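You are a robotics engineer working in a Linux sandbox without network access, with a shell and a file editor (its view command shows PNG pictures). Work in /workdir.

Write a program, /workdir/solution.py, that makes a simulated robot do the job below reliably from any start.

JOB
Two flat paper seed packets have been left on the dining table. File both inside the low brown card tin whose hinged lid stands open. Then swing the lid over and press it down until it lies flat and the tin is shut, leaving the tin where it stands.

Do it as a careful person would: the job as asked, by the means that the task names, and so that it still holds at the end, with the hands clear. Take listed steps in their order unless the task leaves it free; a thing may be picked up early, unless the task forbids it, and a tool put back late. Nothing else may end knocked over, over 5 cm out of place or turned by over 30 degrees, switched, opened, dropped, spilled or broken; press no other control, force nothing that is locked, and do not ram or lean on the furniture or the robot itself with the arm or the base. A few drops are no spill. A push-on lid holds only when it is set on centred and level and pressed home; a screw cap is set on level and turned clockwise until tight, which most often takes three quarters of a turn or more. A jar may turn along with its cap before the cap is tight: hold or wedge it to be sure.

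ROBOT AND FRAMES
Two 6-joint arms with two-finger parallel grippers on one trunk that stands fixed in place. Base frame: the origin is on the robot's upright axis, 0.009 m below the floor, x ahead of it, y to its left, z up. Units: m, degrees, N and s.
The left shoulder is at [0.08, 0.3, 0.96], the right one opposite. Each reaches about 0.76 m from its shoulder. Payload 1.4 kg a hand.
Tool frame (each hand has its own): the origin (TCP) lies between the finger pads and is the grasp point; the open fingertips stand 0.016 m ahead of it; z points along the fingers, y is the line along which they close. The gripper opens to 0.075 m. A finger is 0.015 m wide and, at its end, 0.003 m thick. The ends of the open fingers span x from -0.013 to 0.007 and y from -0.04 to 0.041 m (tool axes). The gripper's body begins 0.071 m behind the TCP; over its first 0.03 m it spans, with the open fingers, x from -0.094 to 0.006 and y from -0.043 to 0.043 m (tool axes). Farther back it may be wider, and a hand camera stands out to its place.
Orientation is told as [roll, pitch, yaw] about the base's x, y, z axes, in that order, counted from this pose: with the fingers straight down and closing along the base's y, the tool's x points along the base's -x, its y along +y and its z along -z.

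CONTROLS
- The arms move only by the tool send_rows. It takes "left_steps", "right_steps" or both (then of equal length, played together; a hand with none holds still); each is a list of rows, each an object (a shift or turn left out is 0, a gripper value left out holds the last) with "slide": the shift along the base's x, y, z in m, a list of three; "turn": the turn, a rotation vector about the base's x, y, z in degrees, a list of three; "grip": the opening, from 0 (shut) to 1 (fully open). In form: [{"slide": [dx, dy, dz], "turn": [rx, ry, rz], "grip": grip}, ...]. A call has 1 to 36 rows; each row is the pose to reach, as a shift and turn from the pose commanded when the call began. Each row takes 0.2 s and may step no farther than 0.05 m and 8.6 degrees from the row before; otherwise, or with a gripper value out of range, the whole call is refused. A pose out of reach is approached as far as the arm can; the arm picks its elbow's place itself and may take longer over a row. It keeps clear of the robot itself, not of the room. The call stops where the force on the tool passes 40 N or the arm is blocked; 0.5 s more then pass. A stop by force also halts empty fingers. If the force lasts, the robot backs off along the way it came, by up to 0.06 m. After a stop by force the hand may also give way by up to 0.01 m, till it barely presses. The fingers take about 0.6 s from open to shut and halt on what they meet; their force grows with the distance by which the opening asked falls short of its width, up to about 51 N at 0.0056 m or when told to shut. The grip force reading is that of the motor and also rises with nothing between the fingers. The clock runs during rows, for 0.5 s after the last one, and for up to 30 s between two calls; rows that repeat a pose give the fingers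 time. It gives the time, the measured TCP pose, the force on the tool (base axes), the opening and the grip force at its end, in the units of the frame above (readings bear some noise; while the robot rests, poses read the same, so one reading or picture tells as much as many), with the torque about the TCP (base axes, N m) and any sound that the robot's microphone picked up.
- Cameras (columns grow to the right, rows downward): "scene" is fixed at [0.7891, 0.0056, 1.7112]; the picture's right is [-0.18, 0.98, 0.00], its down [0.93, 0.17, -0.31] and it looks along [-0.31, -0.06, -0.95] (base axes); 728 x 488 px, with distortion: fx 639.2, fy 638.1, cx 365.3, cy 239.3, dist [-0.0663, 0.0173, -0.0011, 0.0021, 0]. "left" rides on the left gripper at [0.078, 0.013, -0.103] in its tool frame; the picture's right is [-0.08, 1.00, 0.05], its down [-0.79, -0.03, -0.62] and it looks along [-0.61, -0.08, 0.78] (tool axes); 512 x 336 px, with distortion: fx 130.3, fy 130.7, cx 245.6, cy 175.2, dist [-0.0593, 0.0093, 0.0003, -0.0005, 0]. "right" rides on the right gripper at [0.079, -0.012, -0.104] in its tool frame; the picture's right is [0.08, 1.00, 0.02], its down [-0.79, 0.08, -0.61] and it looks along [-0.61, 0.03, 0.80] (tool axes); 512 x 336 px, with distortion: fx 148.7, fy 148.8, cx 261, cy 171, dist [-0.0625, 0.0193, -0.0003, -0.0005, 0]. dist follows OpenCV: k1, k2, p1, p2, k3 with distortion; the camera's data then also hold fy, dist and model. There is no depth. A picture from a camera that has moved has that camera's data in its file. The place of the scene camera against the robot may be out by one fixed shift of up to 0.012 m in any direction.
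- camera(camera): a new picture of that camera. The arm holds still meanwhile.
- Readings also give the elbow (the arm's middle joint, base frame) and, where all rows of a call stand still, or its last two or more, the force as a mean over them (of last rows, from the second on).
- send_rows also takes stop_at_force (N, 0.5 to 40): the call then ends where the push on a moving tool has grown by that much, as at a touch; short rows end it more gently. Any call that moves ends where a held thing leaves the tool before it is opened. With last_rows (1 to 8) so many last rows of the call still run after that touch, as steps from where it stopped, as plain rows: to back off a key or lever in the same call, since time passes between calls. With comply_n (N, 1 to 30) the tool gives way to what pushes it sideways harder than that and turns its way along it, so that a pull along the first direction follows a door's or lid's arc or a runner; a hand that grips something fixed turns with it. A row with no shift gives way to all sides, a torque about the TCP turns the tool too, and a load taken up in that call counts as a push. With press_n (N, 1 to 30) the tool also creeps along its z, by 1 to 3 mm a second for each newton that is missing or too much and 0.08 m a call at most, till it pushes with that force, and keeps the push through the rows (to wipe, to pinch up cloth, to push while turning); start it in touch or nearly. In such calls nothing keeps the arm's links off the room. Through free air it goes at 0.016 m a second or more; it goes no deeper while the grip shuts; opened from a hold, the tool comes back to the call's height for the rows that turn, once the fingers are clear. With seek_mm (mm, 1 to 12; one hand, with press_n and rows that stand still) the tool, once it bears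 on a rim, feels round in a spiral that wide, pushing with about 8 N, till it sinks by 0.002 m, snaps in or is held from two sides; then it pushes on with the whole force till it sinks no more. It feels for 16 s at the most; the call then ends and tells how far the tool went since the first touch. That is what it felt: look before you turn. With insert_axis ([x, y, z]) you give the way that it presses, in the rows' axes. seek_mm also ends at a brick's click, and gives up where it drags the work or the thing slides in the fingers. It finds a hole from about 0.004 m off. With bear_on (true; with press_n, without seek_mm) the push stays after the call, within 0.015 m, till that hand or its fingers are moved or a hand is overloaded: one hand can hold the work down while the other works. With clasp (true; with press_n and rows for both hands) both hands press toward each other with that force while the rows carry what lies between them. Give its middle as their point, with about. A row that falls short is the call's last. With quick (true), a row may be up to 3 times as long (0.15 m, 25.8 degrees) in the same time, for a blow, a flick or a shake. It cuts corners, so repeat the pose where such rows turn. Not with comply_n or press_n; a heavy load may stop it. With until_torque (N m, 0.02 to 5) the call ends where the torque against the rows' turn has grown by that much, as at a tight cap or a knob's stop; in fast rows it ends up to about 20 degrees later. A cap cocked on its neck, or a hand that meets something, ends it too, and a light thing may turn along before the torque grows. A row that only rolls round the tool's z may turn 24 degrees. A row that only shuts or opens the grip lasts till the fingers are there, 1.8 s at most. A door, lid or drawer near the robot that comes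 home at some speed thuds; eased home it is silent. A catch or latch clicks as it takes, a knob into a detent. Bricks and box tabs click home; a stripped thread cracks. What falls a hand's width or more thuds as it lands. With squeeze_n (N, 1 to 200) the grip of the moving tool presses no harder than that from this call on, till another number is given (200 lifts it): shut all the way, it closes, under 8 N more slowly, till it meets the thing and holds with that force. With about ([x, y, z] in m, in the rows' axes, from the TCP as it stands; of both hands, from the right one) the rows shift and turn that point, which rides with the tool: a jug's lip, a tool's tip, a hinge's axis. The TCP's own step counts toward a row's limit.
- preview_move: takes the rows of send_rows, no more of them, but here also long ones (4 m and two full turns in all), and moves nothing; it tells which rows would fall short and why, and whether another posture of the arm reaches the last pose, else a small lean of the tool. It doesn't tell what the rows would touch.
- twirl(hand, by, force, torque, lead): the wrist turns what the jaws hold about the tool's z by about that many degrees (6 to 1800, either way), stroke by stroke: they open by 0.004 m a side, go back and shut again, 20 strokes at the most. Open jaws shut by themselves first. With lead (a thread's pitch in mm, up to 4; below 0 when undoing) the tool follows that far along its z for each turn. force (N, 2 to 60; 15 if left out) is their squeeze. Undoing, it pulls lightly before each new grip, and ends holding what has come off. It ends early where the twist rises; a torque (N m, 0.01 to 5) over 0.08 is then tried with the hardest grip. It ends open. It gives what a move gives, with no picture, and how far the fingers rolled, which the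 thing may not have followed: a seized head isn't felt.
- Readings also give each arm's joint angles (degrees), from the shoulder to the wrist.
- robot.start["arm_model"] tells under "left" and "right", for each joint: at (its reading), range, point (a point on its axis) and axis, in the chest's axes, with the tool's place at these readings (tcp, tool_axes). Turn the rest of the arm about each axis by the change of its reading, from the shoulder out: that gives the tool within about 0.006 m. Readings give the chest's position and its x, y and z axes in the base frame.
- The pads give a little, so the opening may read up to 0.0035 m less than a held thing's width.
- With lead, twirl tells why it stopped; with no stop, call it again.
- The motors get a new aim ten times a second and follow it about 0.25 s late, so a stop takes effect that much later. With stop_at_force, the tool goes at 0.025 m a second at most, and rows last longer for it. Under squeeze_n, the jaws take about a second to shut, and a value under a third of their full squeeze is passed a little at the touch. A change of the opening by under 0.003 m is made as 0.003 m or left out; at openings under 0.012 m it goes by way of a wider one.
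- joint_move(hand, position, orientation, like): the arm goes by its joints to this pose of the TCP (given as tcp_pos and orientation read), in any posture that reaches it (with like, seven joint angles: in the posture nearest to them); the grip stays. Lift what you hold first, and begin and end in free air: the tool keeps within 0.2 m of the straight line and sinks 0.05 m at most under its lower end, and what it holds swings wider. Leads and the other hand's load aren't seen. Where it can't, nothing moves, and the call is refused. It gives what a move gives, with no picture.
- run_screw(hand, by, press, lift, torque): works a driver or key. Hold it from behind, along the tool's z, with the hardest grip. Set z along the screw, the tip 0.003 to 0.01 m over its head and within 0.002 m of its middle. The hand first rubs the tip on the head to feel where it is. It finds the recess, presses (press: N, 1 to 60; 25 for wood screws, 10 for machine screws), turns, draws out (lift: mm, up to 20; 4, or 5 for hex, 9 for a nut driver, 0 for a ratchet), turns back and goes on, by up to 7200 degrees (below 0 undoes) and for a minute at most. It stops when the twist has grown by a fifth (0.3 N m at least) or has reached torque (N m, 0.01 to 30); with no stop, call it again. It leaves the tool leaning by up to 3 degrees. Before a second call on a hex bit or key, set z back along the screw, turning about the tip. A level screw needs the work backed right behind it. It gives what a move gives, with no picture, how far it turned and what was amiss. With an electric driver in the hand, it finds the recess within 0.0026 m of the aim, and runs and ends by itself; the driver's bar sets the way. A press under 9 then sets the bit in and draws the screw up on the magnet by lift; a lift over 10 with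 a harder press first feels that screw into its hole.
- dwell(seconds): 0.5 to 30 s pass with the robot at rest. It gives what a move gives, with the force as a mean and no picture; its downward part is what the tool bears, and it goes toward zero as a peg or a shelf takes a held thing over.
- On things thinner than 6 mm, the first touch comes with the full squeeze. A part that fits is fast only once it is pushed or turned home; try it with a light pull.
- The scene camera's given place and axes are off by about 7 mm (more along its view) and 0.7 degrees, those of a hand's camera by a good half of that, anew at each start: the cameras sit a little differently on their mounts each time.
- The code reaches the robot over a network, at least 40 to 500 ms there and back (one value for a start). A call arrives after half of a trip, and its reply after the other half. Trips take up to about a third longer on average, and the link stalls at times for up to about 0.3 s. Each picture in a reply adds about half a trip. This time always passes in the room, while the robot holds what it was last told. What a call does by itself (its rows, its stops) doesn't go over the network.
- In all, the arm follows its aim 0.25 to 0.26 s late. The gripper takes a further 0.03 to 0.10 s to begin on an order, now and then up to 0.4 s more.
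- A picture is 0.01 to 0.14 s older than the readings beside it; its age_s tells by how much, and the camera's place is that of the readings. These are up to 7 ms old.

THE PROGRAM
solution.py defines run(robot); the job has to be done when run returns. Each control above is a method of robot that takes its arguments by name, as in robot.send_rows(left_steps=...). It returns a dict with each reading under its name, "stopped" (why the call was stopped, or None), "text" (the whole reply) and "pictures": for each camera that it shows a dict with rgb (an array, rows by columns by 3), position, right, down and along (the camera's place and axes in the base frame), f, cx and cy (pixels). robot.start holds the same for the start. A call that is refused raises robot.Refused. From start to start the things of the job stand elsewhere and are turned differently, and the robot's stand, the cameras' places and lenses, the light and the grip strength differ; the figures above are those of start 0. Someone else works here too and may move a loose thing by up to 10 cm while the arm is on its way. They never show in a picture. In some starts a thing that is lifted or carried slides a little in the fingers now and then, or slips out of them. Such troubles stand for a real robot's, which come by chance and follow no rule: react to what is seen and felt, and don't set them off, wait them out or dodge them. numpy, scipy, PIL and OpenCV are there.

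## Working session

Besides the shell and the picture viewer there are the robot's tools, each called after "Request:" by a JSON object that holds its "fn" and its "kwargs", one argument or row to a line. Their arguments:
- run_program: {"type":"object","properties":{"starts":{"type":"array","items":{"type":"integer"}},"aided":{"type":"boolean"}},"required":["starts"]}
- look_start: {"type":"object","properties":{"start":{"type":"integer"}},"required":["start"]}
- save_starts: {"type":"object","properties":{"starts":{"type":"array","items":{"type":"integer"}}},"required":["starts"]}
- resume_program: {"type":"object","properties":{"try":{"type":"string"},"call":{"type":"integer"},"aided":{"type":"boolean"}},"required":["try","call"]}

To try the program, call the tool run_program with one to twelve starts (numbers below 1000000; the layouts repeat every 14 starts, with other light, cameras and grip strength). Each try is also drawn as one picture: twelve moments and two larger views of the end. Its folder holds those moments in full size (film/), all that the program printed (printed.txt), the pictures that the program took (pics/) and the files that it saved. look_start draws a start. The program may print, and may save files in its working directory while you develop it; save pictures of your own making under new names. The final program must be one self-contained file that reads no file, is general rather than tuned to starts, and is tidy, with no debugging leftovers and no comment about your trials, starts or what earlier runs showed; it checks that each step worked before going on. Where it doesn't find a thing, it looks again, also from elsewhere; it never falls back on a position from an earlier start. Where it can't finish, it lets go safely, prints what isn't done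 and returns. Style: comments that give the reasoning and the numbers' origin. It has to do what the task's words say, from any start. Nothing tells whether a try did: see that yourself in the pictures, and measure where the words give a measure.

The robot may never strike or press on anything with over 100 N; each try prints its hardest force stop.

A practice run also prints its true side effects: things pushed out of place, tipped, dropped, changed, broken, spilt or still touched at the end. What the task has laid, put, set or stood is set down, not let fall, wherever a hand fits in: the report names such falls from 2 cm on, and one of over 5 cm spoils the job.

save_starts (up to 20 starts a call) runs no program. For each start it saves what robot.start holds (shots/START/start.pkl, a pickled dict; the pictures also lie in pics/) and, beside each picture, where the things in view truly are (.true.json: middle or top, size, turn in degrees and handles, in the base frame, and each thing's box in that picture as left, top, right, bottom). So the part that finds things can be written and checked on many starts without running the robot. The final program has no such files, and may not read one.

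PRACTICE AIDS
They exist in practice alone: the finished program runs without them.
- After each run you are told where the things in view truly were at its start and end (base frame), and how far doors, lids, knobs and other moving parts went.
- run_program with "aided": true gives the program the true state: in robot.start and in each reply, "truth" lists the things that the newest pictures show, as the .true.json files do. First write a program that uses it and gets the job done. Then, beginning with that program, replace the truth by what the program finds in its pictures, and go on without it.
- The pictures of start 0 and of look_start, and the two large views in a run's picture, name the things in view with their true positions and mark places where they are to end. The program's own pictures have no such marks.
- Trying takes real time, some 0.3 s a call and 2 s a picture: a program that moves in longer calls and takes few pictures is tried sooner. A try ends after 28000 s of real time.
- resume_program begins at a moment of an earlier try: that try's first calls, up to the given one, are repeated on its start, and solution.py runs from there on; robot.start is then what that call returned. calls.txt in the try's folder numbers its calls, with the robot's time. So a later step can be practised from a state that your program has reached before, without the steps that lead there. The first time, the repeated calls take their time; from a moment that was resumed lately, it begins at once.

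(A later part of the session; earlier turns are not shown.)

```bash
cd /workdir && ls && ls dev parts 2>/dev/null; wc -l parts/*.py dev/p*.py 2>/dev/null; cat dev/build.sh; ls runs | tail -15
```

```text
__pycache__
dev
parts
pics
runs
shots
solution.py
start0
tab.py
dev:
a1.py
a2.py
a3.py
a4.py
a5.py
a6.py
base.py
build.sh
cal.pkl
crop.py
e1.py
e2.py
e3.py
ed.py
fing.py
hook.py
k1.py
k2.py
k3.py
k4.py
k5.py
k6.py
kin0.py
last.sh
ld.py
mk_tr.py
mont.py
parts_015
path.py
pics.py
rim.py
spy.py
t_7.py
t_cal.py
t_cal0.py
t_cool.py
t_de.py
t_edge.py
t_ft.py
t_ik.py
t_pk.py
t_pl.py
t_pl2.py
t_sh.py
t_st.py
t_sv.py
t_tin.py
t_tip.py
t_tr.py
tinmv.py
v7.py
v_tin.py
vis0.py
zoom.py

parts:
p1_geo.py
p2_map.py
p3_packet.py
p4_tin.py
p5_arm.py
p6_plan.py
p7_job.py
  197 parts/p1_geo.py
  175 parts/p2_map.py
  150 parts/p3_packet.py
  179 parts/p4_tin.py
  330 parts/p5_arm.py
  301 parts/p6_plan.py
  333 parts/p7_job.py
   21 dev/path.py
   14 dev/pics.py
 1700 total
#!/bin/bash
cd /workdir
if [ "$1" = final ]; then cat parts/p*.py | grep -v '#D$' > solution.py; else cat parts/p*.py dev/hook.py $1 > solution.py; fi
python -m py_compile solution.py
015_start4
015_start7
015_start8
016_start14
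016_start15
016_start16
016_start17
016_start18
016_start19
016_start20
016_start22
016_start23
016_start24
016_start25
016_start27
```

```bash
cd /workdir && cat parts/p1_geo.py parts/p2_map.py
```

```text
"""File two seed packets in the card tin and shut its lid.

A packet is too thin to be pinched off the table, and squeezing it edge to edge would buckle
it. So one hand slides it until an end juts over the table's edge, and a hand takes that end
by its faces and lays the packet on the tin's floor. Shut fingers then swing the lid over and
press it until its catch clicks.

The arms' readings are off by up to some centimetres at the fingertips. Everything is therefore
worked out in the scene camera's map of the table, and each hand finds itself in that map by
the wood grain that its own camera sees. After every step, and after every setback, the arms
draw back and the next step is chosen from a new picture.

Units: m, degrees and N.
"""

import copy
from contextlib import suppress
from dataclasses import astuple, dataclass, replace
from functools import partial

import cv2
import numpy as np
from numpy.linalg import norm
from scipy.interpolate import interp1d
from scipy.spatial.distance import cdist
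from scipy.spatial.transform import Rotation, Slerp

UP = np.array([0.0, 0.0, 1.0])
FINGERS_DOWN = np.diag([-1.0, 1.0, -1.0])  # the tool's axes at roll, pitch and yaw 0
RANDOM = np.random.default_rng(0)

# The map's plane, at a dining table's usual height. The true height drops out, because the
# hands measure their own height over that plane with their cameras.
TABLE_Z = 0.75
PACKET_LENGTH, PACKET_WIDTH, PACKET_THICK = 0.078, 0.052, 0.005  # true to some percent
WORKPLACE, WORK_REACH = np.array([0.5, 0.0, TABLE_Z + PACKET_THICK]), 0.45  # where the arms get
FULL_OPENING = 0.075
TIP = np.array([0.0055, 0.0, 0.016])     # midway between the fingers' very ends, tool frame
CAMERA = np.array([0.083, 0.0, -0.107])  # about where a hand's camera sits, tool frame


class Setback(Exception):
    """A step did not work; the job takes stock and tries again."""


class DeadEnd(Exception):
    """Trying again will not help."""


# ---------------------------------------------------------------- geometry

def turn(vector):
    """The rotation matrix of a rotation vector."""
    return Rotation.from_rotvec(np.asarray(vector, float), degrees=True).as_matrix()


def turn_vector(matrix):
    return Rotation.from_matrix(matrix).as_rotvec(degrees=True)


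def nearest_rotation(matrix):
    """Readings are rounded, so their axes are made orthonormal again."""
    u, _, vt = np.linalg.svd(np.array(matrix, float))
    return u @ vt


def tool_axes(yaw, pitch, spin):
    """Fingers along a heading and pitched down (90: straight down). At a spin of 0 or 180
    their tips are level with each other, at 90 or -90 one lies over the other."""
    angles = np.stack(np.broadcast_arrays(yaw, pitch - 90, -spin), axis=-1)
    tools = Rotation.from_euler("ZYZ", angles.reshape(-1, 3), degrees=True).as_matrix()
    return tools.reshape(angles.shape + (3,)) @ FINGERS_DOWN


def heading(yaw):
    return np.stack([np.cos(np.radians(yaw)), np.sin(np.radians(yaw)), 0.0 * yaw], axis=-1)


def bearing(vector):
    return np.degrees(np.arctan2(vector[1], vector[0]))


def wrap(angle, period=360.0):
    return (angle + period / 2) % period - period / 2


def apply(matrices, vectors):
    return (matrices @ vectors[..., None])[..., 0]


def corners(xs, ys, zs):
    return np.array([[x, y, z] for x in xs for y in ys for z in zs])


def box_gap(points, low, high):
    """Distance from a box, negative inside it."""
    out = np.moveaxis(np.maximum(low - points, points - high), -1, 0).copy()
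    return norm(np.maximum(out, 0), axis=0) + np.minimum(out.max(axis=0), 0)


def angle_about(axis, start, end):
    """The turn about a unit axis that takes one vector round to the other's side."""
    return np.degrees(np.arctan2(np.cross(start, end) @ axis,
                                 (start * end).sum(axis=-1) - (start @ axis) * (end @ axis)))


def eased(steps):
    """Shares of a way, up to 1, that start and end gently and never advance by over 1/steps."""
    share = np.linspace(0, 1, int(1.5 * steps) + 3)[1:]
    return share * share * (3 - 2 * share)


def robust_fit(residuals, x, spread, rounds=5):
    """Gauss-Newton with Cauchy weights; gives the unknowns and their covariance. Residuals are
    in units of their noise, and `spread` is how far each unknown is expected to lie from zero."""
    prior = 1 / np.asarray(spread) ** 2
    for _ in range(rounds):
        r = residuals(x)
        steps = np.diag(np.asarray(spread) * 1e-3)
        jac = np.stack([(residuals(x + s) - r) / s.sum() for s in steps], axis=1)
        weight = 1 / (1 + r * r)
        covariance = np.linalg.inv(jac.T @ (weight[:, None] * jac) + np.diag(prior))
        x = x - covariance @ (jac.T @ (weight * r) + prior * x)
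    return x, covariance


# ---------------------------------------------------------------- pictures

def blur(image, sigma):
    return cv2.GaussianBlur(image.astype(np.float32), (0, 0), sigma)


def sample(image, uv):
    """Bilinear lookup at an array of pixel places of any shape."""
    flat = uv.reshape(uv.shape[0], -1, 2).astype(np.float32)
    out = cv2.remap(image, flat, None, cv2.INTER_LINEAR, borderMode=cv2.BORDER_REPLICATE)
    return out.reshape(uv.shape[:-1] + image.shape[2:])


def without_specks(mask, size):
    """The parts of a mask that are at least this many cells wide."""
    return cv2.morphologyEx(np.uint8(mask), cv2.MORPH_OPEN, np.ones((size, size)))


def level_grid(centre, half, pitch, yaw=0.0):
    """A level square of points; its rows advance along `yaw`, its columns to the left."""
    steps = np.arange(-round(half / pitch), round(half / pitch) + 1) * pitch
    return (np.asarray(centre) + steps[:, None, None] * heading(yaw)
            + steps[None, :, None] * heading(yaw + 90))


class View:
    """A picture with its camera. Colours are kept as logarithms, so that exposure
    and colour cast drop out of all differences."""

    def __init__(self, picture):
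        self.log = np.log(np.asarray(picture["rgb"], np.float32) + 8)  # 8 tames the noise in black
        self.position = np.array(picture["position"], float)
        self.axes = nearest_rotation([picture[k] for k in ("right", "down", "along")]).T
        self.focal = np.array([picture["f"], picture.get("fy", picture["f"])])
        self.middle = np.array([picture["cx"], picture["cy"]])
        self.distortion = np.array(picture.get("dist", np.zeros(5)), float)
        self.clear = np.zeros(self.log.shape[:2], np.uint8)
        self.clear[2:-2, 2:-2] = 1

    def moved(self, position, rotation):
        other = copy.copy(self)
        other.position, other.axes = position, rotation @ self.axes
        return other

    def project(self, points):
        local = (points - self.position) @ self.axes
        depth = np.maximum(local[..., 2], 1e-3)
        x, y = local[..., 0] / depth, local[..., 1] / depth
        k1, k2, p1, p2, k3 = self.distortion
        # The bounds keep points from far outside the picture from folding back into it.
        r2 = np.minimum(x * x + y * y, 8.0)
        gain = np.maximum(1 + r2 * (k1 + r2 * (k2 + r2 * k3)), 0.5)
        gain += 2 * np.clip(p1 * y + p2 * x, -0.02, 0.02)
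        return np.stack([x * gain + p2 * r2, y * gain + p1 * r2], -1) * self.focal + self.middle

    def hide(self, points):
        """Ignore the part of the picture that the hull of these points covers."""
        cv2.fillConvexPoly(self.clear, cv2.convexHull(np.int32(self.project(points).round())), 0)

    def without(self, balls):
        """This view from above, blind to what lies within 0.015 m of these (centre, radius)."""
        other = copy.copy(self)
        other.clear = self.clear.copy()
        for centre, radius in balls:
            other.hide(centre + (radius + 0.015) * heading(np.arange(0, 360, 30)))
        return other

    def colours(self, points):
        """The log colours at these points, and whether each is in the picture."""
        uv = self.project(points)
        return sample(self.log, uv), sample(self.clear, uv) > 0


# ---------------------------------------------------------------- the table as a map

GRAIN_PITCH = 0.00125  # a little finer than a pixel of the scene camera


def wood_colour(view):
    """Most of the table in front of the robot is bare."""
    return np.median(view.colours(level_grid([0.55, 0, TABLE_Z], 0.2, 0.005))[0], axis=(0, 1))


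def coolness(tone):
    """Blue over red. Wood and tin are both warmer in colour than paper or green ink."""
    return tone[..., 2] - tone[..., 0]


def redness(tone):
    """Of a colour less the wood's: 0.4 to 1 for the tin's walls, under 0.15 for the table."""
    return np.clip(tone @ [1.0, -0.5, -0.5], 0.12, 0.7)


def wood_grain(colours, shown, mostly_wood):
    """The fine pattern of the bare table top in a rectified picture, and where that is."""
    red, green, blue = np.moveaxis(blur(colours, 1), -1, 0)
    grey = colours.mean(axis=2)
    tone = np.dstack([red - blue, red - green, (red + green + blue) / 3])
    sure = shown & mostly_wood & (grey > np.log(70))  # brighter than the black fingers
    if not sure.any():
        return np.zeros_like(grey), np.zeros_like(grey)
    # The bounds take in the wood's own shades, and the arms' shadows on it.
    wood = shown & np.all(np.abs(tone - np.median(tone[sure], axis=0)) < [0.22, 0.11, 0.45], -1)
    wood &= np.abs(blur(grey, 1) - blur(grey, 3)) < 0.09  # outlines are bolder than grain
    wood = cv2.erode(wood.astype(np.float32), np.ones((7, 7)))

    def local_mean(image, sigma):
        return blur(image * wood, sigma) / (blur(wood, sigma) + 1e-6)

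    grain = (local_mean(grey, 1) - local_mean(grey, 4)) * wood
    grain /= np.sqrt(local_mean(grain ** 2, 10) + 0.004 ** 2)
    return np.clip(grain, -2.5, 2.5).astype(np.float32), wood


class TableMap:
    """The wood grain as the scene camera sees it. Matching a hand camera's picture to it
    tells where that camera truly is among the things that the scene camera found."""

    def __init__(self, scene):
        self.grid = level_grid([0.55, 0, TABLE_Z], 0.8, GRAIN_PITCH)
        self.grain = np.zeros(self.grid.shape[:2], np.float32)
        self.wood = np.zeros_like(self.grain)
        self.add(scene)

    def add(self, scene):
        """Fill in what earlier pictures did not show."""
        ahead = (np.abs(self.grid[..., 0] - 0.58) < 0.12) & (np.abs(self.grid[..., 1]) < 0.25)
        grain, wood = wood_grain(*scene.colours(self.grid), ahead)
        self.grain = np.where(self.wood > 0, self.grain, grain)
        self.wood = np.maximum(self.wood, wood)

    def matches(self, view, centre, search):
        """Patches of grain within 0.2 m of a place: where the view puts them, where the map has
        them, and a weight matrix, as a patch is pinned better across the grain than along it."""
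        half, k = 160, 20 if search > 10 else 14  # a wide search needs larger patches
        corner = np.round((centre - self.grid[0, 0])[:2] / GRAIN_PITCH).astype(int) - half
        i0, j0 = np.clip(corner, search, len(self.grid) - 2 * half - search - 1)
        area = np.s_[i0:i0 + 2 * half, j0:j0 + 2 * half]
        grid = self.grid[area]
        colours, shown = view.colours(grid)
        # Grain seen at less than 27 degrees over the table is smeared.
        shown &= norm(grid - view.position, axis=2) < 2.2 * (view.position[2] - TABLE_Z)
        grain, wood = wood_grain(colours, shown, self.wood[area] > 0)

        def around(i, j, n):
            return np.s_[i - n:i + n + 1, j - n:j + n + 1]

        found = []
        for i in range(k, 2 * half - k, 12):
            for j in range(k, 2 * half - k, 12):
                if (wood[around(i, j, k)].mean() < 0.5
                        or self.wood[around(i + i0, j + j0, k)].mean() < 0.3):
                    continue
                fit = cv2.matchTemplate(self.grain[around(i + i0, j + j0, k + search)],
                                        grain[around(i, j, k)], cv2.TM_CCORR_NORMED)
                _, top, _, (b, a) = cv2.minMaxLoc(fit)
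                if top < 0.35 or min(a, b) < 1 or max(a, b) >= 2 * search:
                    continue
                e = fit[around(a, b, 1)].astype(float)
                mixed = (e[0, 2] + e[2, 0] - e[2, 2] - e[0, 0]) / 4
                sharpness = np.array([[2 * top - e[2, 1] - e[0, 1], mixed],
                                      [mixed, 2 * top - e[1, 2] - e[1, 0]]])
                if np.linalg.det(sharpness) < 1e-9:
                    continue
                rest = np.linalg.solve(2 * sharpness, [e[2, 1] - e[0, 1], e[1, 2] - e[1, 0]])
                shift = (np.array([a, b]) - search + rest) * GRAIN_PITCH
                weight = top * np.linalg.cholesky(sharpness / np.trace(sharpness)).T
                found.append((grid[i, j], grid[i, j, :2] + shift, weight))
        return found

    def register(self, placed, x, centre, least):
        """Fit a picture to the grain round a place. `placed` turns the unknowns x, each in units
        of its doubt, into a view. Gives them with their covariance if `least` patches agree."""
        def misses(x):
            view = placed(x)
            ways = rays @ view.axes.T
            hits = view.position + ways * (TABLE_Z - view.position[2]) / ways[:, 2:]
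            return apply(weights, hits[:, :2] - mapped).ravel() / 0.0004  # a third of a cell

        for search in (36, 6, 3):  # cells: from 45 mm down
            view = placed(x)
            found = self.matches(view, centre, search)
            if len(found) < 10:
                return None
            seen, mapped, weights = map(np.array, zip(*found))
            if search > 10:  # a wide search also finds chance likenesses
                _, agree = cv2.estimateAffine2D(seen[:, :2] * 1000, mapped * 1000,
                                                ransacReprojThreshold=4.0)
                if agree.sum() < 6:
                    return None
                seen, mapped, weights = (a[agree.ravel() > 0] for a in (seen, mapped, weights))
            rays = (seen - view.position) @ view.axes
            x, covariance = robust_fit(misses, x, np.ones(len(x)), rounds=8)
        good = norm(misses(x).reshape(-1, 2), axis=1) < 1.5
        self.dbg = (int(good.sum()), len(good), round(norm(x), 1))  #D
        return (x, covariance) if good.sum() >= least and good.mean() >= 0.7 else None


@dataclass
class Edge:
    """The table's edge that faces the robot."""
    yaw: float       # of the direction that leads from it onto the table
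    distance: float  # from the robot's axis
    ends: tuple      # how far it runs to the right (negative) and to the left

    def point(self, along, inward=0.0):
        return (np.multiply.outer(self.distance + inward, heading(self.yaw))
                + np.multiply.outer(along, heading(self.yaw + 90)) + TABLE_Z * UP)

    def inward(self, points):
        return points @ heading(self.yaw) - self.distance

    def along(self, points):
        return points @ heading(self.yaw + 90)


def find_edge(view, table):
    """The longest straight step from the darker floor up to the table's wood, or None."""
    def steps(yaw, distances, places, gap):
        points = (distances[:, None, None] * heading(yaw) + TABLE_Z * UP
                  + places[None, :, None] * heading(yaw + 90))
        near, far = (view.colours(points + s * heading(yaw))[0].mean(axis=2) for s in (-gap, gap))
        cells = (points + 0.016 * heading(yaw) - table.grid[0, 0])[..., 1::-1] / GRAIN_PITCH
        return np.exp(far) - np.exp(near), far - near, sample(table.wood, cells)

    distances, places = np.arange(0.15, 0.55, 0.003), np.arange(-0.8, 0.8, 0.008)
    lines = []
    for yaw in range(-60, 61):
        _, ratio, wood = steps(yaw, distances, places, 0.006)
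        length = (np.clip(ratio, -0.3, 0.3) * wood).sum(axis=1)
        lines.append((length.max(), yaw, distances[length.argmax()]))
    _, yaw, distance = max(lines)

    offsets = np.arange(-0.012, 0.0121, 0.0005)
    rise, ratio, wood = steps(yaw, distance + offsets, places, 0.0015)
    seen = (ratio.max(axis=0) > 0.12) & (wood[len(offsets) // 2] > 0.5)
    places, offsets = places[seen], offsets[rise.argmax(axis=0)][seen]
    line = np.zeros(2)
    for noise in (0.003, 0.001):
        line, _ = robust_fit(lambda x: (x[0] + x[1] * places - offsets) / noise, line, [0.01, 0.05])
    places = places[np.abs(line[0] + line[1] * places - offsets) < 0.002]
    # Lone hits are chairs and floorboards that happen to cross the line.
    places = places[(np.abs(places - places[:, None]) < 0.05).sum(axis=1) >= 6]
    if len(places) < 25:  # less than 0.2 m of edge
        return None
    return Edge(yaw - np.degrees(line[1]), distance + line[0], (places.min(), places.max()))
```

```bash
cd /workdir && cat parts/p3_packet.py parts/p4_tin.py
```

```text
# ---------------------------------------------------------------- finding the packets

@dataclass
class Packet:
    centre: np.ndarray  # of its upper face
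    yaw: float          # of its length, from the title band to the plain end
    score: float = 0.0
    tracker: "Tracker" = None


def packet_outline(centre, yaw):
    """The corners of a packet and the middles of its sides."""
    local = np.delete(corners((-0.5, 0, 0.5), (-0.5, 0, 0.5), (1,)), 4, axis=0)
    return local @ np.stack(np.broadcast_arrays(
        PACKET_LENGTH * heading(yaw), PACKET_WIDTH * heading(yaw + 90), centre), axis=-2)


def packet_patterns(pitch):
    """Patterns for a packet whose rows run from its title band to its plain end: the
    brightness of its print, paper against the ground round it, and its four sides."""
    fine = 4
    rows, cols = (2 * round((side / 2 + 0.005) / pitch) + 1
                  for side in (PACKET_LENGTH, PACKET_WIDTH))
    a, b = np.meshgrid(*[((np.arange(n * fine) + 0.5) / fine - n / 2) * pitch * 1000
                         for n in (rows, cols)], indexing="ij")
    left, b = b > 0, np.abs(b)
    end, side = np.abs(a) - PACKET_LENGTH * 500, b - PACKET_WIDTH * 500
    # In mm from the middle: a 17 mm dark band with a light title, a picture, a line of text.
    ink = np.ones_like(a)
    ink[a < -22] = 0.0
    ink[(np.abs(a + 30.5) < 3.5) & (b < 22)] = 0.45
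    ink[np.hypot((a - 3) / 15, b / 20) < 1] = 0.6
    ink[(np.abs(a - 32) < 2) & (b < 20)] = 0.75
    paper = (end < 0) & (side < 0)
    ends = (np.abs(end) < 1.5) & (side < -2)
    sides = (np.abs(side) < 1.5) & (end < -2)
    edges = [ends & (a < 0), ends & (a > 0), sides & left, sides & ~left]
    return [cv2.resize(p.astype(np.float32), (cols, rows), interpolation=cv2.INTER_AREA)
            for p in (ink, paper, *edges)]


def packet_scores(colours, patterns, pitch):
    """How well a packet fits at each place of a rectified picture, 1 at best."""
    ink, paper, *edges = patterns
    rim, band = round(0.0065 / pitch), round(0.025 / pitch)
    brightness, ink = (blur(p, 0.0015 / pitch) for p in (np.exp(colours.mean(axis=2)), ink))
    # Any dark border resembles the band, so the part below the band is also judged alone.
    printed = sum(cv2.matchTemplate(brightness[part], ink[part], cv2.TM_CCOEFF_NORMED)
                  for part in (np.s_[rim:-rim, rim:-rim], np.s_[band:-rim, rim:-rim])) / 2
    along, across = ((g * g).sum(axis=2) for g in np.gradient(blur(colours, 0.7), axis=(0, 1)))
    direction = (along - across) / (along + across + (20 * pitch) ** 2)
    outlined = [cv2.matchTemplate(direction, sign * edge / edge.sum(), cv2.TM_CCORR)
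                for sign, edge in zip((1, 1, -1, -1), edges)]
    outlined = np.sort(outlined, axis=0)[:3].mean(axis=0)  # one straight edge proves nothing
    paler = cv2.matchTemplate(coolness(colours), paper, cv2.TM_CCOEFF_NORMED)
    return 0.5 * printed + 0.3 * outlined + 0.2 * paler


def packet_grid(centre, yaw, margin, pitch):
    """Level points over a packet and a margin round it."""
    trim = round((PACKET_LENGTH - PACKET_WIDTH) / 2 / pitch)
    return level_grid(centre, PACKET_LENGTH / 2 + margin, pitch, yaw)[:, trim:-trim]


def packet_candidates(view, centre, reach, yaws, pitch):
    """The peaks of the score within reach of a place, best first."""
    patterns = packet_patterns(pitch)
    di, dj = (n // 2 for n in patterns[0].shape)
    found = []
    for yaw in yaws:
        grid = packet_grid(centre, yaw, reach + 0.008, pitch)
        colours, shown = view.colours(grid)
        scores = packet_scores(colours, patterns, pitch) * shown[di:-di, dj:-dj]
        peaks = (scores == cv2.dilate(scores, np.ones((9, 9)))) & (scores > 0.3)
        found += [Packet(grid[i + di, j + dj], yaw, float(scores[i, j]))
                  for i, j in np.argwhere(peaks)]
    return sorted(found, key=lambda p: -p.score)


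def find_packets(view, centre, reach):
    """The packets that lie face up within reach of a place: a coarse search, then a fine one."""
    rough = []
    for p in packet_candidates(view, centre, reach, range(0, 360, 8), 0.0025):
        if len(rough) < 6 and all(norm(p.centre - q.centre) > 0.03 for q in rough):
            rough.append(p)
    fine = []
    for p in rough:
        fine += packet_candidates(view, p.centre, 0.005, p.yaw + np.arange(-6, 7), 0.00075)[:1]
    return [p for p in fine if p.score > 0.58]  # a packet scores about 0.75, other things to 0.5


def find_strays(scenes, tin):
    """Packets whose print does not give them away, as they lie face down or bent after a slip:
    paper outside the tin in the last picture, where an earlier one showed bare wood."""
    scene, grid = scenes[-1], level_grid(WORKPLACE, WORK_REACH, 0.002)
    tones = [blur(view.colours(grid)[0] - wood_colour(view), 1.5) for view in scenes]
    bare = np.min([np.where(cv2.dilate(redness(t), np.ones((9, 9))) < 0.2, coolness(t), np.inf)
                   for t in tones], axis=0)
    # Paper is 0.13 to 0.4 cooler than the wood under it.
    new = np.uint8(coolness(tones[-1]) > np.maximum(bare + 0.08, 0))
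    new = cv2.morphologyEx(new, cv2.MORPH_CLOSE, np.ones((5, 5))) & scene.colours(grid)[1]
    rays = scene.position - grid
    new &= tin.outside(grid + rays * (tin.height - PACKET_THICK) / rays[..., 2:]) > 0
    strays = []
    for rim in cv2.findContours(without_specks(new, 6), cv2.RETR_EXTERNAL, cv2.CHAIN_APPROX_NONE)[0]:
        (x, y), (a, b), yaw = cv2.minAreaRect(np.float32(grid[rim[..., 1], rim[..., 0], :2]))
        if 0.2 < a * b / (PACKET_LENGTH * PACKET_WIDTH) < 1.6:
            strays.append(Packet(np.array([x, y, WORKPLACE[2]]), yaw + 90 * (b > a)))
    return strays


class Tracker:
    """Finds one packet again by its own looks, also where the fingers hide half of it."""

    def __init__(self, view, packet):
        _, self.detail, self.known = self.rectify(view, packet.centre, packet.yaw, 0)

    @staticmethod
    def rectify(view, centre, yaw, reach):
        """A grid of 1 mm, the detail on it without glare and shadows, and where that is shown."""
        grid = packet_grid(centre, yaw, reach + 0.005, 0.001)
        colours, shown = view.colours(grid)
        shown = cv2.erode(np.float32(shown), np.ones((3, 3)))
        light = np.exp(np.minimum(colours - np.percentile(colours, 60, axis=(0, 1)), 0.6))
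        # Brightness shows the print; the lack of red, much fainter, tells paper from wood.
        tones = blur(light, 1.2) @ np.float32([[1, 1, 1], [-6, 3, 3]]).T
        ground = blur(tones * shown[..., None], 8) / (blur(shown, 8)[..., None] + 1e-6)
        return grid, (tones - ground) * shown[..., None], shown

    def match(self, view, centre, yaw, reach):
        """The best normalised correlation at one yaw, over the cells that both pictures show."""
        grid, detail, shown = self.rectify(view, centre, yaw, reach)
        both, now, before, count = (cv2.matchTemplate(*pair, cv2.TM_CCORR) for pair in (
            (detail, self.detail), ((detail ** 2).sum(axis=2), self.known),
            (shown, (self.detail ** 2).sum(axis=2)), (shown, self.known)))
        scores = both / np.sqrt(np.maximum(now * before, 1)) * (count > 0.35 * self.known.sum())
        i, j = np.unravel_index(scores.argmax(), scores.shape) + np.array(self.known.shape) // 2
        return Packet(grid[i, j], yaw, float(scores.max()), self)

    def find(self, view, guess, reach):
        best = guess
        for step, count in ((4, 8), (1, 3)):
            best = max((self.match(view, guess.centre, best.yaw + k * step, reach)
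                        for k in range(-count, count + 1)), key=lambda p: p.score)
        say("  track", best, _J.edge.inward(best.centre))  #D
        if best.score < 0.45:  # wood grain and other chance likenesses reach about 0.37
            raise Setback("the packet is no longer where it was")
        return best


# ---------------------------------------------------------------- finding the tin

@dataclass
class Tin:
    """Its own axes: x from the front to the hinge, y along the hinge, z up from the table.
    Its size varies, its proportions (1 : 0.687 : 0.311) do not."""
    x: float
    y: float
    yaw: float
    length: float
    lid: float  # degrees open

    @property
    def width(self):
        return 0.687 * self.length

    @property
    def height(self):
        return 0.311 * self.length

    def point(self, local):
        return np.asarray(local) @ turn([0, 0, self.yaw]).T + [self.x, self.y, TABLE_Z]

    @property
    def lid_axes(self):
        """The tin's axes, turned with the lid: its free edge is at -x, its outer face at +z."""
        return turn([0, 0, self.yaw]) @ turn(np.multiply.outer(self.lid, [0, 1, 0]))

    @property
    def hinge(self):
        return self.point([self.width / 2 + 0.002, 0, self.height + 0.002])

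    def lid_point(self, local):
        return apply(self.lid_axes, np.asarray(local)) + self.hinge

    def outside(self, points):
        """How far points lie outside the walls, seen from above; negative inside them."""
        local = (points - self.point([0, 0, 0])) @ turn([0, 0, self.yaw])[:, :2]
        half = np.array([self.width, self.length]) / 2
        return box_gap(local, -half, half)


# The least and the most redness of tab, lid, floor, inner walls, outer walls, room and table.
FACE_REDNESS = np.float32([[0.12, 0.3, 0.12, 0.55, 0.45, 0.12, 0.12],
                           [0.7, 0.7, 0.55, 0.7, 0.7, 0.35, 0.15]])


class TinPicture:
    """The redness round a place, on a grid that faces the camera, to fit a tin to."""

    def __init__(self, view, edge, middle, half, pitch):
        self.eye, self.pitch = view.position, pitch
        sight = middle - self.eye
        across = np.cross(sight, view.axes[:, 1])
        self.axes = nearest_rotation([across, np.cross(sight, across), sight])
        self.distance = norm(sight)
        grid = level_grid([0, 0, self.distance], half, pitch)
        self.places = np.float32(grid.reshape(-1, 3) / [1, 1, self.distance]).T
        rays = grid @ self.axes
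        colours, shown = view.colours(self.eye + rays)
        tone = colours - wood_colour(view)
        self.red = np.float32(redness(tone))
        robot = (tone[..., 0] < -0.5) & (tone[..., 0] < tone[..., 1] - 0.02)  # dark and grey
        self.shown = np.float32(shown & ~robot).ravel()
        self.slopes = rays / np.minimum(rays[..., 2:], -1e-3)
        self.off_table = edge.inward(self.level(TABLE_Z)).ravel() < 0

    def level(self, z):
        """Where each cell's ray meets this height."""
        return self.eye + self.slopes * (z - self.eye[2])

    def cover(self, points):
        """The share of each cell that the hull of these points hides."""
        local = (points - self.eye) @ self.axes.T
        hull = cv2.convexHull(np.float32(local[:, :2] / local[:, 2:] * self.distance))[:, 0]
        hull = np.column_stack([hull, np.ones(len(hull))])
        sides = np.cross(hull, np.roll(hull, -1, axis=0))
        sides /= norm(sides[:, :2], axis=1, keepdims=True) * 2.5 * self.pitch
        return np.clip(0.5 + (np.float32(sides) @ self.places).min(axis=0), 0, 1)

    def faces(self, tin):
        """Each cell's share of tab, lid, floor, inner walls, outer walls, room and table."""
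        def outline(inset, *z):
            x, y = (np.array([-1, 1]) * (side / 2 - inset) for side in (tin.width, tin.length))
            cut = np.array([-0.005, 0.005])  # the corners are rounded
            return tin.point(np.vstack([corners(x - cut, y, z), corners(x, y - cut, z)]))

        ends, front = (-tin.length / 2, tin.length / 2), -tin.width - 0.002
        tab = corners((front - 0.011, front), (-0.014, 0.014), (-0.002, 0.01))
        plate = corners((front, -0.002), ends, (-0.002, 0.002))
        mouth = self.cover(outline(0.003, tin.height))  # walls and floor are 3 mm thick
        faces, free = [], self.shown
        for face in (self.cover(tin.lid_point(tab)), self.cover(tin.lid_point(plate)),
                     mouth * self.cover(outline(0.003, 0.003)), mouth,
                     self.cover(outline(0, 0, tin.height)), self.off_table, 1.0):
            faces.append(free * face)
            free = free - faces[-1]
        return np.array(faces)

    def misfit(self, tin):
        """What is left when each face is painted in its mean redness."""
        faces, red = self.faces(tin), self.red.ravel()
        paint = faces ** 2 @ red / ((faces ** 2).sum(axis=1) + 1e-6)
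        return red * self.shown - np.clip(paint, *FACE_REDNESS) @ faces

    def slide(self, tin, reach):
        """This tin, shifted to where it best matches in its usual colours."""
        n = round(reach / self.pitch)
        look = (FACE_REDNESS.mean(axis=0) @ self.faces(tin)).reshape(self.red.shape)
        fits = cv2.matchTemplate(self.red, look[n:-n, n:-n], cv2.TM_CCOEFF_NORMED)
        j, i = cv2.minMaxLoc(fits)[3]
        rim, mid = self.level(TABLE_Z + tin.height), len(look) // 2
        dx, dy, _ = rim[mid + i - n, mid + j - n] - rim[mid, mid]
        return replace(tin, x=tin.x + dx, y=tin.y + dy)

    def fit(self, tin, rounds):
        """The share of the picture's variance that the best tin near this one explains, and it."""
        first = np.array(astuple(tin))
        change, _ = robust_fit(lambda x: self.misfit(Tin(*first + x)) / 0.4, np.zeros(5),
                            [0.02, 0.02, 20.0, 0.003, 10.0], rounds)
        tin = Tin(*first + change)
        bare = self.misfit(replace(tin, x=tin.x + 0.5))
        return 1 - np.sum(self.misfit(tin) ** 2) / (np.sum(bare ** 2) + 1.0), tin


def find_tin(view, edge, known=None):
    """The tin, or None. One seen before is first sought in its place, with the lid at any angle."""
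    def close_up(tin):
        return TinPicture(view, edge, tin.point([0.02, 0, 0.07]), 0.15, 0.0015)

    def best_of(tins):
        fits = [close_up(tin).fit(tin, 8) for tin in tins]
        score, tin = max(fits, key=lambda fit: fit[0], default=(0, None))
        say("  tin %.2f" % score, tin)  #D
        return tin if score > 0.55 else None  # the tin scores about 0.9, other things 0.1

    def guesses():
        """At each of the three reddest places, the two best ways round for a tin of mean size."""
        grid = level_grid([0.45, 0, TABLE_Z + 0.06], 0.4, 0.005)
        colours, shown = view.colours(grid)
        shown &= edge.inward(grid) > 0.02
        mass = blur((redness(colours - wood_colour(view)) - 0.12) * shown, 8)
        peaks = np.argwhere((mass == cv2.dilate(mass, np.ones((21, 21)))) & (mass > 0.03))
        for i, j in sorted(peaks, key=lambda p: -mass[tuple(p)])[:3]:
            coarse = TinPicture(view, edge, grid[i, j], 0.22, 0.005)
            fits = [coarse.fit(coarse.slide(Tin(*grid[i, j, :2], yaw, 0.163, 97.0), 0.08), 4)
                    for yaw in range(-180, 180, 20)]
            tins = [tin for _, tin in sorted(fits, key=lambda fit: -fit[0])]
            yield from tins[:1] + [t for t in tins if abs(wrap(t.yaw - tins[0].yaw)) > 20][:1]

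    if not known:
        return best_of(guesses())
    picture = close_up(known)
    in_place = min((replace(known, lid=lid) for lid in np.arange(0.0, 121, 3)),
                   key=lambda t: norm(picture.misfit(t)))
    tin = best_of([in_place])
    if tin and norm(tin.hinge - known.hinge) < 0.006:
        return tin
    return best_of([in_place, picture.slide(in_place, 0.05), *guesses()])


def tin_has_moved(scene, earlier, tin):
    """An arm in the picture can only hide red; red that is new means that the tin has moved."""
    grid, wood = level_grid(tin.hinge, 0.25, 0.004), wood_colour(earlier)
    now, before = (redness(view.colours(grid)[0] - wood) for view in (scene, earlier))
    new = without_specks((now > 0.45) & (before < 0.2), 3)
    say("  new red", new.sum()) if new.any() else 0  #D
    return new.sum() > 60  # a strip of 1 cm along its short side


def contents_changed(scene, earlier, tin):
    """Whether something new shows through the tin's mouth."""
    grid = level_grid(tin.point([0, 0, tin.height]), 0.1, 0.002)
    now, before = (blur(view.colours(grid)[0] - wood_colour(view), 1) for view in (scene, earlier))
    changed = (np.abs(now - before).max(axis=2) > 0.2) & (tin.outside(grid) < -0.006)
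    say("  changed", without_specks(changed, 4).sum())  #D
    return without_specks(changed, 4).sum() > 100  # a tenth of a packet
```

```bash
cd /workdir && cat parts/p5_arm.py
```

```text
# ---------------------------------------------------------------- an arm

JOINTS = [0, 1, 3, 4, 5, 6]  # the third of the seven readings is fixed at zero
# Each motor acts as a spring (N m a radian) between its aim and its reading, and friction
# stops it short of its aim by about these angles. The angles are refined as the arm moves.
JOINT_STIFFNESS = np.array([80, 80, 80, 10, 10, 10])
FRICTION_LAG = np.array([0.2, 0.8, 0.5, 0.45, 0.3, 0.25])
# An arm's error is a shift against the map and an offset in each joint. The stated errors of
# the scene camera and of the readings set the first doubt; the stated 2 to 6 degrees lie mostly
# in the wrist. What changes with posture and load is allowed for anew at each picture.
FIRST_DOUBT = np.repeat([0.012, 0.7, 2.5], 3)
FRESH_DOUBT = np.repeat([0.0025, 0.02, 0.6], 3)


class Chain:
    """The kinematics of one arm, for many poses at once. Joint angles are as the motors read."""

    def __init__(self, start, side):
        model, chest = start["arm_model"][side], np.array(start["chest position"])
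        self.rest = np.array(model["at"])[JOINTS]
        self.low, self.high = np.array(model["range"], float)[JOINTS].T
        self.points = np.array(model["point"])[JOINTS] + chest
        self.axes = np.array(model["axis"])[JOINTS]
        self.axes /= norm(self.axes, axis=1, keepdims=True)
        self.tcp = np.array(model["tcp"]) + chest
        self.tool = nearest_rotation(model["tool_axes"]).T
        upper, fore = np.diff(self.points[1:4], axis=0)
        straight = self.rest[2] - angle_about(self.axes[2], upper, fore)
        self.low[2] = max(self.low[2], straight + 12)  # a stretched elbow has no hold on the reach

    def corrected(self, error):
        other = copy.copy(self)
        other.points, other.tcp = self.points + error[:3], self.tcp + error[:3]
        other.rest = self.rest - error[3:]
        return other

    def forward(self, joints):
        """TCP, tool axes, and each joint's point and axis, for rows of joint angles."""
        rot, shift = np.tile(np.eye(3), (len(joints), 1, 1)), np.zeros((len(joints), 3))
        points, axes = [], []
        for angle, axis, point in zip((joints - self.rest).T, self.axes, self.points):
            points.append(rot @ point + shift)
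            axes.append(rot @ axis)
            rot = rot @ turn(angle[:, None] * axis)
            shift = points[-1] - rot @ point
        return rot @ self.tcp + shift, rot @ self.tool, np.stack(points, 1), np.stack(axes, 1)

    def levers(self, joints):
        """The fingertips' place, and how far a radian of each joint moves them."""
        tcps, tools, points, axes = self.forward(joints)
        tips = tcps + tools @ TIP
        return tips, np.cross(axes, tips[:, None] - points)

    def inverse(self, tcps, tools):
        """Joint angles for rows of poses. Joints 2 to 4 are parallel and the axes of 5 and 6
        meet in the arm's plane, so within the joints' ranges there is a single solution."""
        base, shoulder, elbow, fourth, fifth, sixth = self.points
        a1, a2, _, _, a5, a6 = self.axes
        wrist = sixth + a6 * (a6 @ (fifth - sixth))
        hand = tools @ self.tool.T
        aim = tcps + hand @ (wrist - self.tcp) - base
        q1 = angle_about(a1, wrist - base, aim)
        unturn = turn(-q1[:, None] * a1)
        aim, hand = base + apply(unturn, aim), unturn @ hand
        pitch = angle_about(a2, a6, hand @ a6)
        link = turn(pitch[:, None] * a2)
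        hand = link.swapaxes(1, 2) @ hand
        aim += link @ (fourth - wrist) - shoulder
        upper, fore = elbow - shoulder, fourth - elbow
        cosine = ((aim * aim).sum(axis=1) - upper @ upper - fore @ fore) / 2
        cosine = np.clip(cosine / norm(upper) / norm(fore), -1, 1)
        q3 = np.degrees(np.arccos(cosine)) - angle_about(a2, upper, fore)
        q2 = angle_about(a2, upper + turn(q3[:, None] * a2) @ fore, aim)
        q5, q6 = angle_about(a5, a6, hand @ a6), angle_about(a6, a5 @ hand, a5)
        joints = self.rest + np.stack([q1, q2, q3, pitch - q2 - q3, q5, q6], axis=1)
        middle = (self.low + self.high) / 2
        return middle + wrap(joints - middle)

    def solve(self, tips, tools):
        return self.inverse(tips - tools @ TIP, tools)

    def slack(self, joints):
        """Degrees left to the nearest end of a joint; negative where a pose is out of reach.
        Those of a nearly stretched elbow add little reach, so they count half."""
        return np.minimum((joints - self.low) * [1, 1, 0.5, 1, 1, 1], self.high - joints).min(-1)

    def balls(self, joints, hand):
        """The centres and radii of balls that enclose the arm; `hand` has those that ride with
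        the tool. The links and wrist motors, strung between the joints, are about 0.09 m thick."""
        tcp, tool, points, _ = self.forward(joints)
        links = interp1d(range(6), points, axis=1)([1.5, 2, 2.25, 2.5, 2.75, 3, 4])
        centres = np.hstack([links, tcp[:, None] + hand[:, :3] @ tool.swapaxes(1, 2)])
        return centres, np.r_[np.full(links.shape[1], 0.046), hand[:, 3]]


def finger_balls(opening, side):
    """A finger as balls in the tool frame, rows of x, y, z, radius. It is a triangle that
    thickens outward from its flat pad; its -x edge slants out to the gripper's full width."""
    return np.array([[x, side * (opening / 2 + 0.001 + 0.008 * t), 0.013 - 0.07 * t,
                      0.003 + 0.014 * t]
                     for t in (0, 0.15, 0.35, 0.65, 1)
                     for x in (0.003 - 0.027 * t, -0.004 - 0.062 * t)])


def hand_balls(opening):
    """The whole gripper as balls in its tool frame, after its stated extent."""
    balls = [[-0.0445, 0, z, 0.035] for z in (-0.115, -0.15)]  # motor
    balls += [[x, y, -0.085, 0.014] for x in (-0.082, -0.044, -0.006) for y in (-0.03, 0, 0.03)]
    balls += [[*CAMERA, 0.028], [0.04, 0, -0.11, 0.02]]  # camera and its stalk
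    for side in (-1, 1):  # the fingers with their carriages
        balls += [[x, side * (opening / 2 + 0.019), -0.077, 0.014] for x in (-0.08, -0.044, -0.01)]
        balls += list(finger_balls(opening, side))
    return np.array(balls)


def rows_needed(places, tools, step):
    """The running count of rows along a way, at `step` and 7 degrees a row."""
    turns = norm(turn_vector(tools[1:] @ tools[:-1].swapaxes(1, 2)), axis=1)
    shifts = norm(np.diff(places, axis=0), axis=1)
    return np.cumsum([0, *np.maximum(shifts / step, turns / 7) + 1e-6])


class Link:
    """The calls to the robot, with an ear for the click of the lid's catch."""

    def __init__(self, robot):
        self.robot, self.clicked = robot, False

    def call(self, name, **arguments):
        try:
            reply = getattr(self.robot, name)(**arguments)
        except self.robot.Refused as refusal:
            raise Setback(f"a call was refused: {refusal}") from refusal
        self.clicked |= "click" in str(reply.get("heard"))
        return reply

    def view(self, camera):
        return View(self.call("camera", camera=camera)["pictures"][camera])


class Arm:
    """One arm. `motors` is its chain as the readings have it, `chain` as it is in the map."""

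    def __init__(self, link, start, side, table):
        self.link, self.side, self.table = link, side, table
        self.motors = self.chain = Chain(start, side)
        self.error, self.doubt, self.located = np.zeros(9), np.diag(FIRST_DOUBT ** 2), False
        self.lags = np.array([-FRICTION_LAG, FRICTION_LAG])
        self.fingertip_rays, self.mount_error = ([], []), np.zeros(3)
        self.note(start)
        self.command = self.read_tcp, self.read_tool
        self.locate(View(start["pictures"][side]))

    def note(self, reply):
        self.reply = reply  #D
        angles = reply[self.side + "_orientation"]
        self.read_tool = Rotation.from_euler("xyz", angles, degrees=True).as_matrix() @ FINGERS_DOWN
        self.read_tcp = np.array(reply[self.side + "_tcp_pos"])
        self.joints = self.joints_for(self.read_tcp, self.read_tool)
        self.opening = reply[self.side + "_gripper_width"]
        self.squeeze = reply[self.side + "_gripper_force"]

    def joints_for(self, tcp, tool):
        return self.motors.inverse(tcp[None], tool[None])[0]

    @property
    def tool(self):
        return self.chain.forward(self.joints[None])[1][0]

    @property
    def tip(self):
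        return self.chain.levers(self.joints[None])[0][0]

    @property
    def holds_packet(self):
        """The pads give by some 3 mm, so a packet reads about 2 mm. Empty jaws either
        meet, or halt just short of it without any force."""
        return 0.0005 < self.opening < PACKET_THICK + 0.002 and self.squeeze > 2

    def bulk(self, hand):
        """The balls round the arm as it stands, each as centre and radius."""
        centres, radii = self.chain.balls(self.joints[None], hand)
        return list(zip(centres[0], radii))

    # ------------------------------------------------------------ moving

    def send(self, tcps, tools, opening=None, **options):
        """Command these poses, in rows and calls no longer than the robot takes."""
        poses = [self.command]
        for tcp, tool in zip(tcps, tools):
            way, rotation = poses[-1][0] - tcp, turn_vector(poses[-1][1] @ tool.T)
            count = int(max(norm(way) / 0.045, norm(rotation) / 8)) + 1
            poses += [(tcp + k * way, turn(k * rotation) @ tool)
                      for k in np.arange(count)[::-1] / count]
        for first in range(1, len(poses), 36):
            part = poses[first:first + 36]
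            rows = [{"slide": (tcp - self.command[0]).tolist(),
                     "turn": turn_vector(tool @ self.command[1].T).tolist()} for tcp, tool in part]
            if opening is not None:
                rows[0]["grip"] = opening / FULL_OPENING
            reply = self.link.call("send_rows", **{self.side + "_steps": rows}, **options)
            self.note(reply)
            if reply["stopped"]:
                self.command = self.read_tcp, self.read_tool
                raise Setback(reply["stopped"])
            self.command = part[-1]

    def grip(self, opening, force=200):
        """Move the jaws alone; a force of 200 leaves them their full strength and speed."""
        self.send([self.command[0]], [self.command[1]], opening, squeeze_n=force)

    def postures(self, tips, tools):
        """Joint angles for poses in the map. At a joint's end the tool's angle yields, not its
        place: damped Newton steps with the other joints bring the fingertips back."""
        low, high = self.chain.low + 1.5, self.chain.high - 1.5
        joints = np.clip(self.chain.solve(tips, tools), low, high)
        for _ in range(8):
            reached, levers = self.chain.levers(joints)
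            levers *= ((joints > low) & (joints < high))[..., None]
            steps = levers @ np.linalg.inv(levers.swapaxes(1, 2) @ levers + 0.03 ** 2 * np.eye(3))
            joints = np.clip(joints + np.degrees(apply(steps, tips - reached)), low, high)
        yielded = turn_vector(self.chain.forward(joints)[1] @ tools.swapaxes(1, 2))
        if np.abs(tips - reached).max() > 0.01 or np.abs(yielded).max() > 15:
            raise Setback("a pose is out of reach")
        return joints

    def drive(self, joints, push=None, **options):
        """Go through these postures. Each joint is aimed past its place by its friction lag,
        and by the wind-up with which the fingertips then exert the force `push`."""
        lag = np.clip(self.joints_for(*self.command) - self.joints, *self.lags)
        aims = []
        for step, joint in zip(np.diff(joints, axis=0, prepend=self.joints[None]), joints):
            lag = np.clip(lag + 8 * step, *self.lags)  # it changes sides soon after a reversal
            aims.append(joint + lag)
        if push is not None:
            aims = aims + np.degrees(self.chain.levers(joints)[1] @ push / JOINT_STIFFNESS)
        aims = np.clip(aims, self.chain.low, self.chain.high)
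        self.send(*self.motors.forward(aims)[:2], **options)
        if push is None:  # in free air, what is still missing is lag that was misjudged
            surprise = np.clip(joints[-1] - self.joints, -0.6, 0.6)
            driven = lag == self.lags
            self.lags += surprise * (0.8 * driven + 0.5 * driven[::-1])
            self.lags[1] = np.maximum(self.lags[1], self.lags[0] + 0.1)

    def move(self, tips, tools=None, step=0.02, **options):
        """The fingertips go straight to a pose, or through several, by at most `step` a row."""
        tips = np.vstack([self.tip, tips])
        tools = np.broadcast_to(self.tool if tools is None else tools, (len(tips) - 1, 3, 3))
        tools = np.vstack([self.tool[None], tools])
        rows = rows_needed(tips, tools, step)
        at = eased(rows[-1]) * rows[-1]
        tools = Slerp(rows, Rotation.from_matrix(tools))(at).as_matrix()
        self.drive(self.postures(interp1d(rows, tips, axis=0)(at), tools), **options)

    def swing(self, stations):
        """The joints go straight through these postures."""
        legs = zip([self.joints, *stations], stations)
        fine = np.vstack([np.linspace(start, end, 30) for start, end in legs])
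        rows = rows_needed(*self.chain.forward(fine)[:2], 0.035)
        self.drive(interp1d(rows, fine, axis=0)(eased(rows[-1]) * rows[-1]))

    # ------------------------------------------------------------ looking

    def see_fingertips(self, view):
        """Find how the camera truly sits on the hand, from where it shows the open fingertips."""
        if self.opening < FULL_OPENING - 0.001:
            return
        camera = self.read_tool.T @ (view.position - self.read_tcp)
        tips = TIP + corners([0], (-1, 1), [0]) * (FULL_OPENING + 0.003) / 2 - camera
        for tip, rays in zip(tips, self.fingertip_rays):
            across = np.cross(tip, [0.25, 0, 1])
            along = np.cross(across, tip)
            steps = np.linspace(-0.016, 0.016, 129)  # four cells to the millimetre
            grid = (tip + steps[:, None, None] * along / norm(along)
                    + steps[None, :, None] * across / norm(across))
            light = np.exp(view.colours(view.position + grid @ self.read_tool.T)[0]).max(axis=2)
            finger, ground = np.percentile(light[:30], 3), np.median(light)
            labels = cv2.connectedComponents(np.uint8(light < (finger + ground) / 2))[1]
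            roots = set(labels[0]) - {0}
            if len(roots) != 1 or ground < 2 * finger:
                continue
            wedge = labels == roots.pop()
            widths = wedge.sum(axis=1)
            end = np.count_nonzero(widths) - 1
            # A fingertip is a wedge; anything dark that touches it spoils that shape.
            taper = np.linspace(8, 30, 24)
            if 24 < end < 110 and np.abs(widths[end:end - 24:-1] - taper).max() < 11:
                rays.append(grid[end, round(np.nonzero(wedge[end - 4:end + 1])[1].mean())])
        if all(self.fingertip_rays):  # the shift of the camera that puts each tip on its ray
            rays = [np.median(r, axis=0) for r in self.fingertip_rays]
            squash = np.array([np.eye(3) - np.outer(ray, ray) / (ray @ ray) for ray in rays])
            self.mount_error = np.linalg.solve(squash.sum(axis=0) + 0.01 * np.eye(3),
                                               apply(squash, tips).sum(axis=0))

    def locate(self, view):
        """Refine the arm's error by a picture from its hand, as a Kalman filter does, and give
        that picture at its place in the map. With too little wood in it, the error is kept."""
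        self.see_fingertips(view)
        view.position += self.read_tool @ self.mount_error
        for side in (-1, 1):
            balls = finger_balls(self.opening, side)[:, None]
            cube = corners((-1, 1), (-0.8 * side, 1.1 * side), (-1, 1))
            hull = (balls[..., :3] + balls[..., 3:] * cube).reshape(-1, 3)
            view.hide(self.read_tcp + hull @ self.read_tool.T)
        root = np.linalg.cholesky(self.doubt + np.diag(FRESH_DOUBT ** 2))

        def placed(x):
            chain = self.motors.corrected(self.error + root @ x)
            (tcp,), (tool,) = chain.forward(self.joints[None])[:2]
            twist = tool @ self.read_tool.T
            return view.moved(tcp + twist @ (view.position - self.read_tcp), twist)

        # The first error may be too large for one search, so that also starts from random
        # guesses; it then takes more patches to rule out chance.
        guesses, least = (0, 12) if self.located else (10, 40)
        for guess in (np.zeros(9), *RANDOM.normal(size=(guesses, 9))):
            self.table.dbg = None  #D
            if fit := self.table.register(placed, guess, (view.position + self.tip) / 2, least):
                _tip = self.tip  #D
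                self.error, self.doubt = self.error + root @ fit[0], root @ fit[1] @ root.T
                self.chain, self.located = self.motors.corrected(self.error), True
                if norm(self.tip - _tip) > 0.005 or self.table.dbg[0] < 30: say('  look', self.side, self.table.dbg, all(self.fingertip_rays), (self.tip - _tip) * 1000, self.error[:3] * 1000, self.error[3:])  #D
                break
        else: say('  look', self.side, 'FAILED', self.table.dbg)  #D
        return placed(np.zeros(9))

    def look(self):
        return self.locate(self.link.view(self.side))
```

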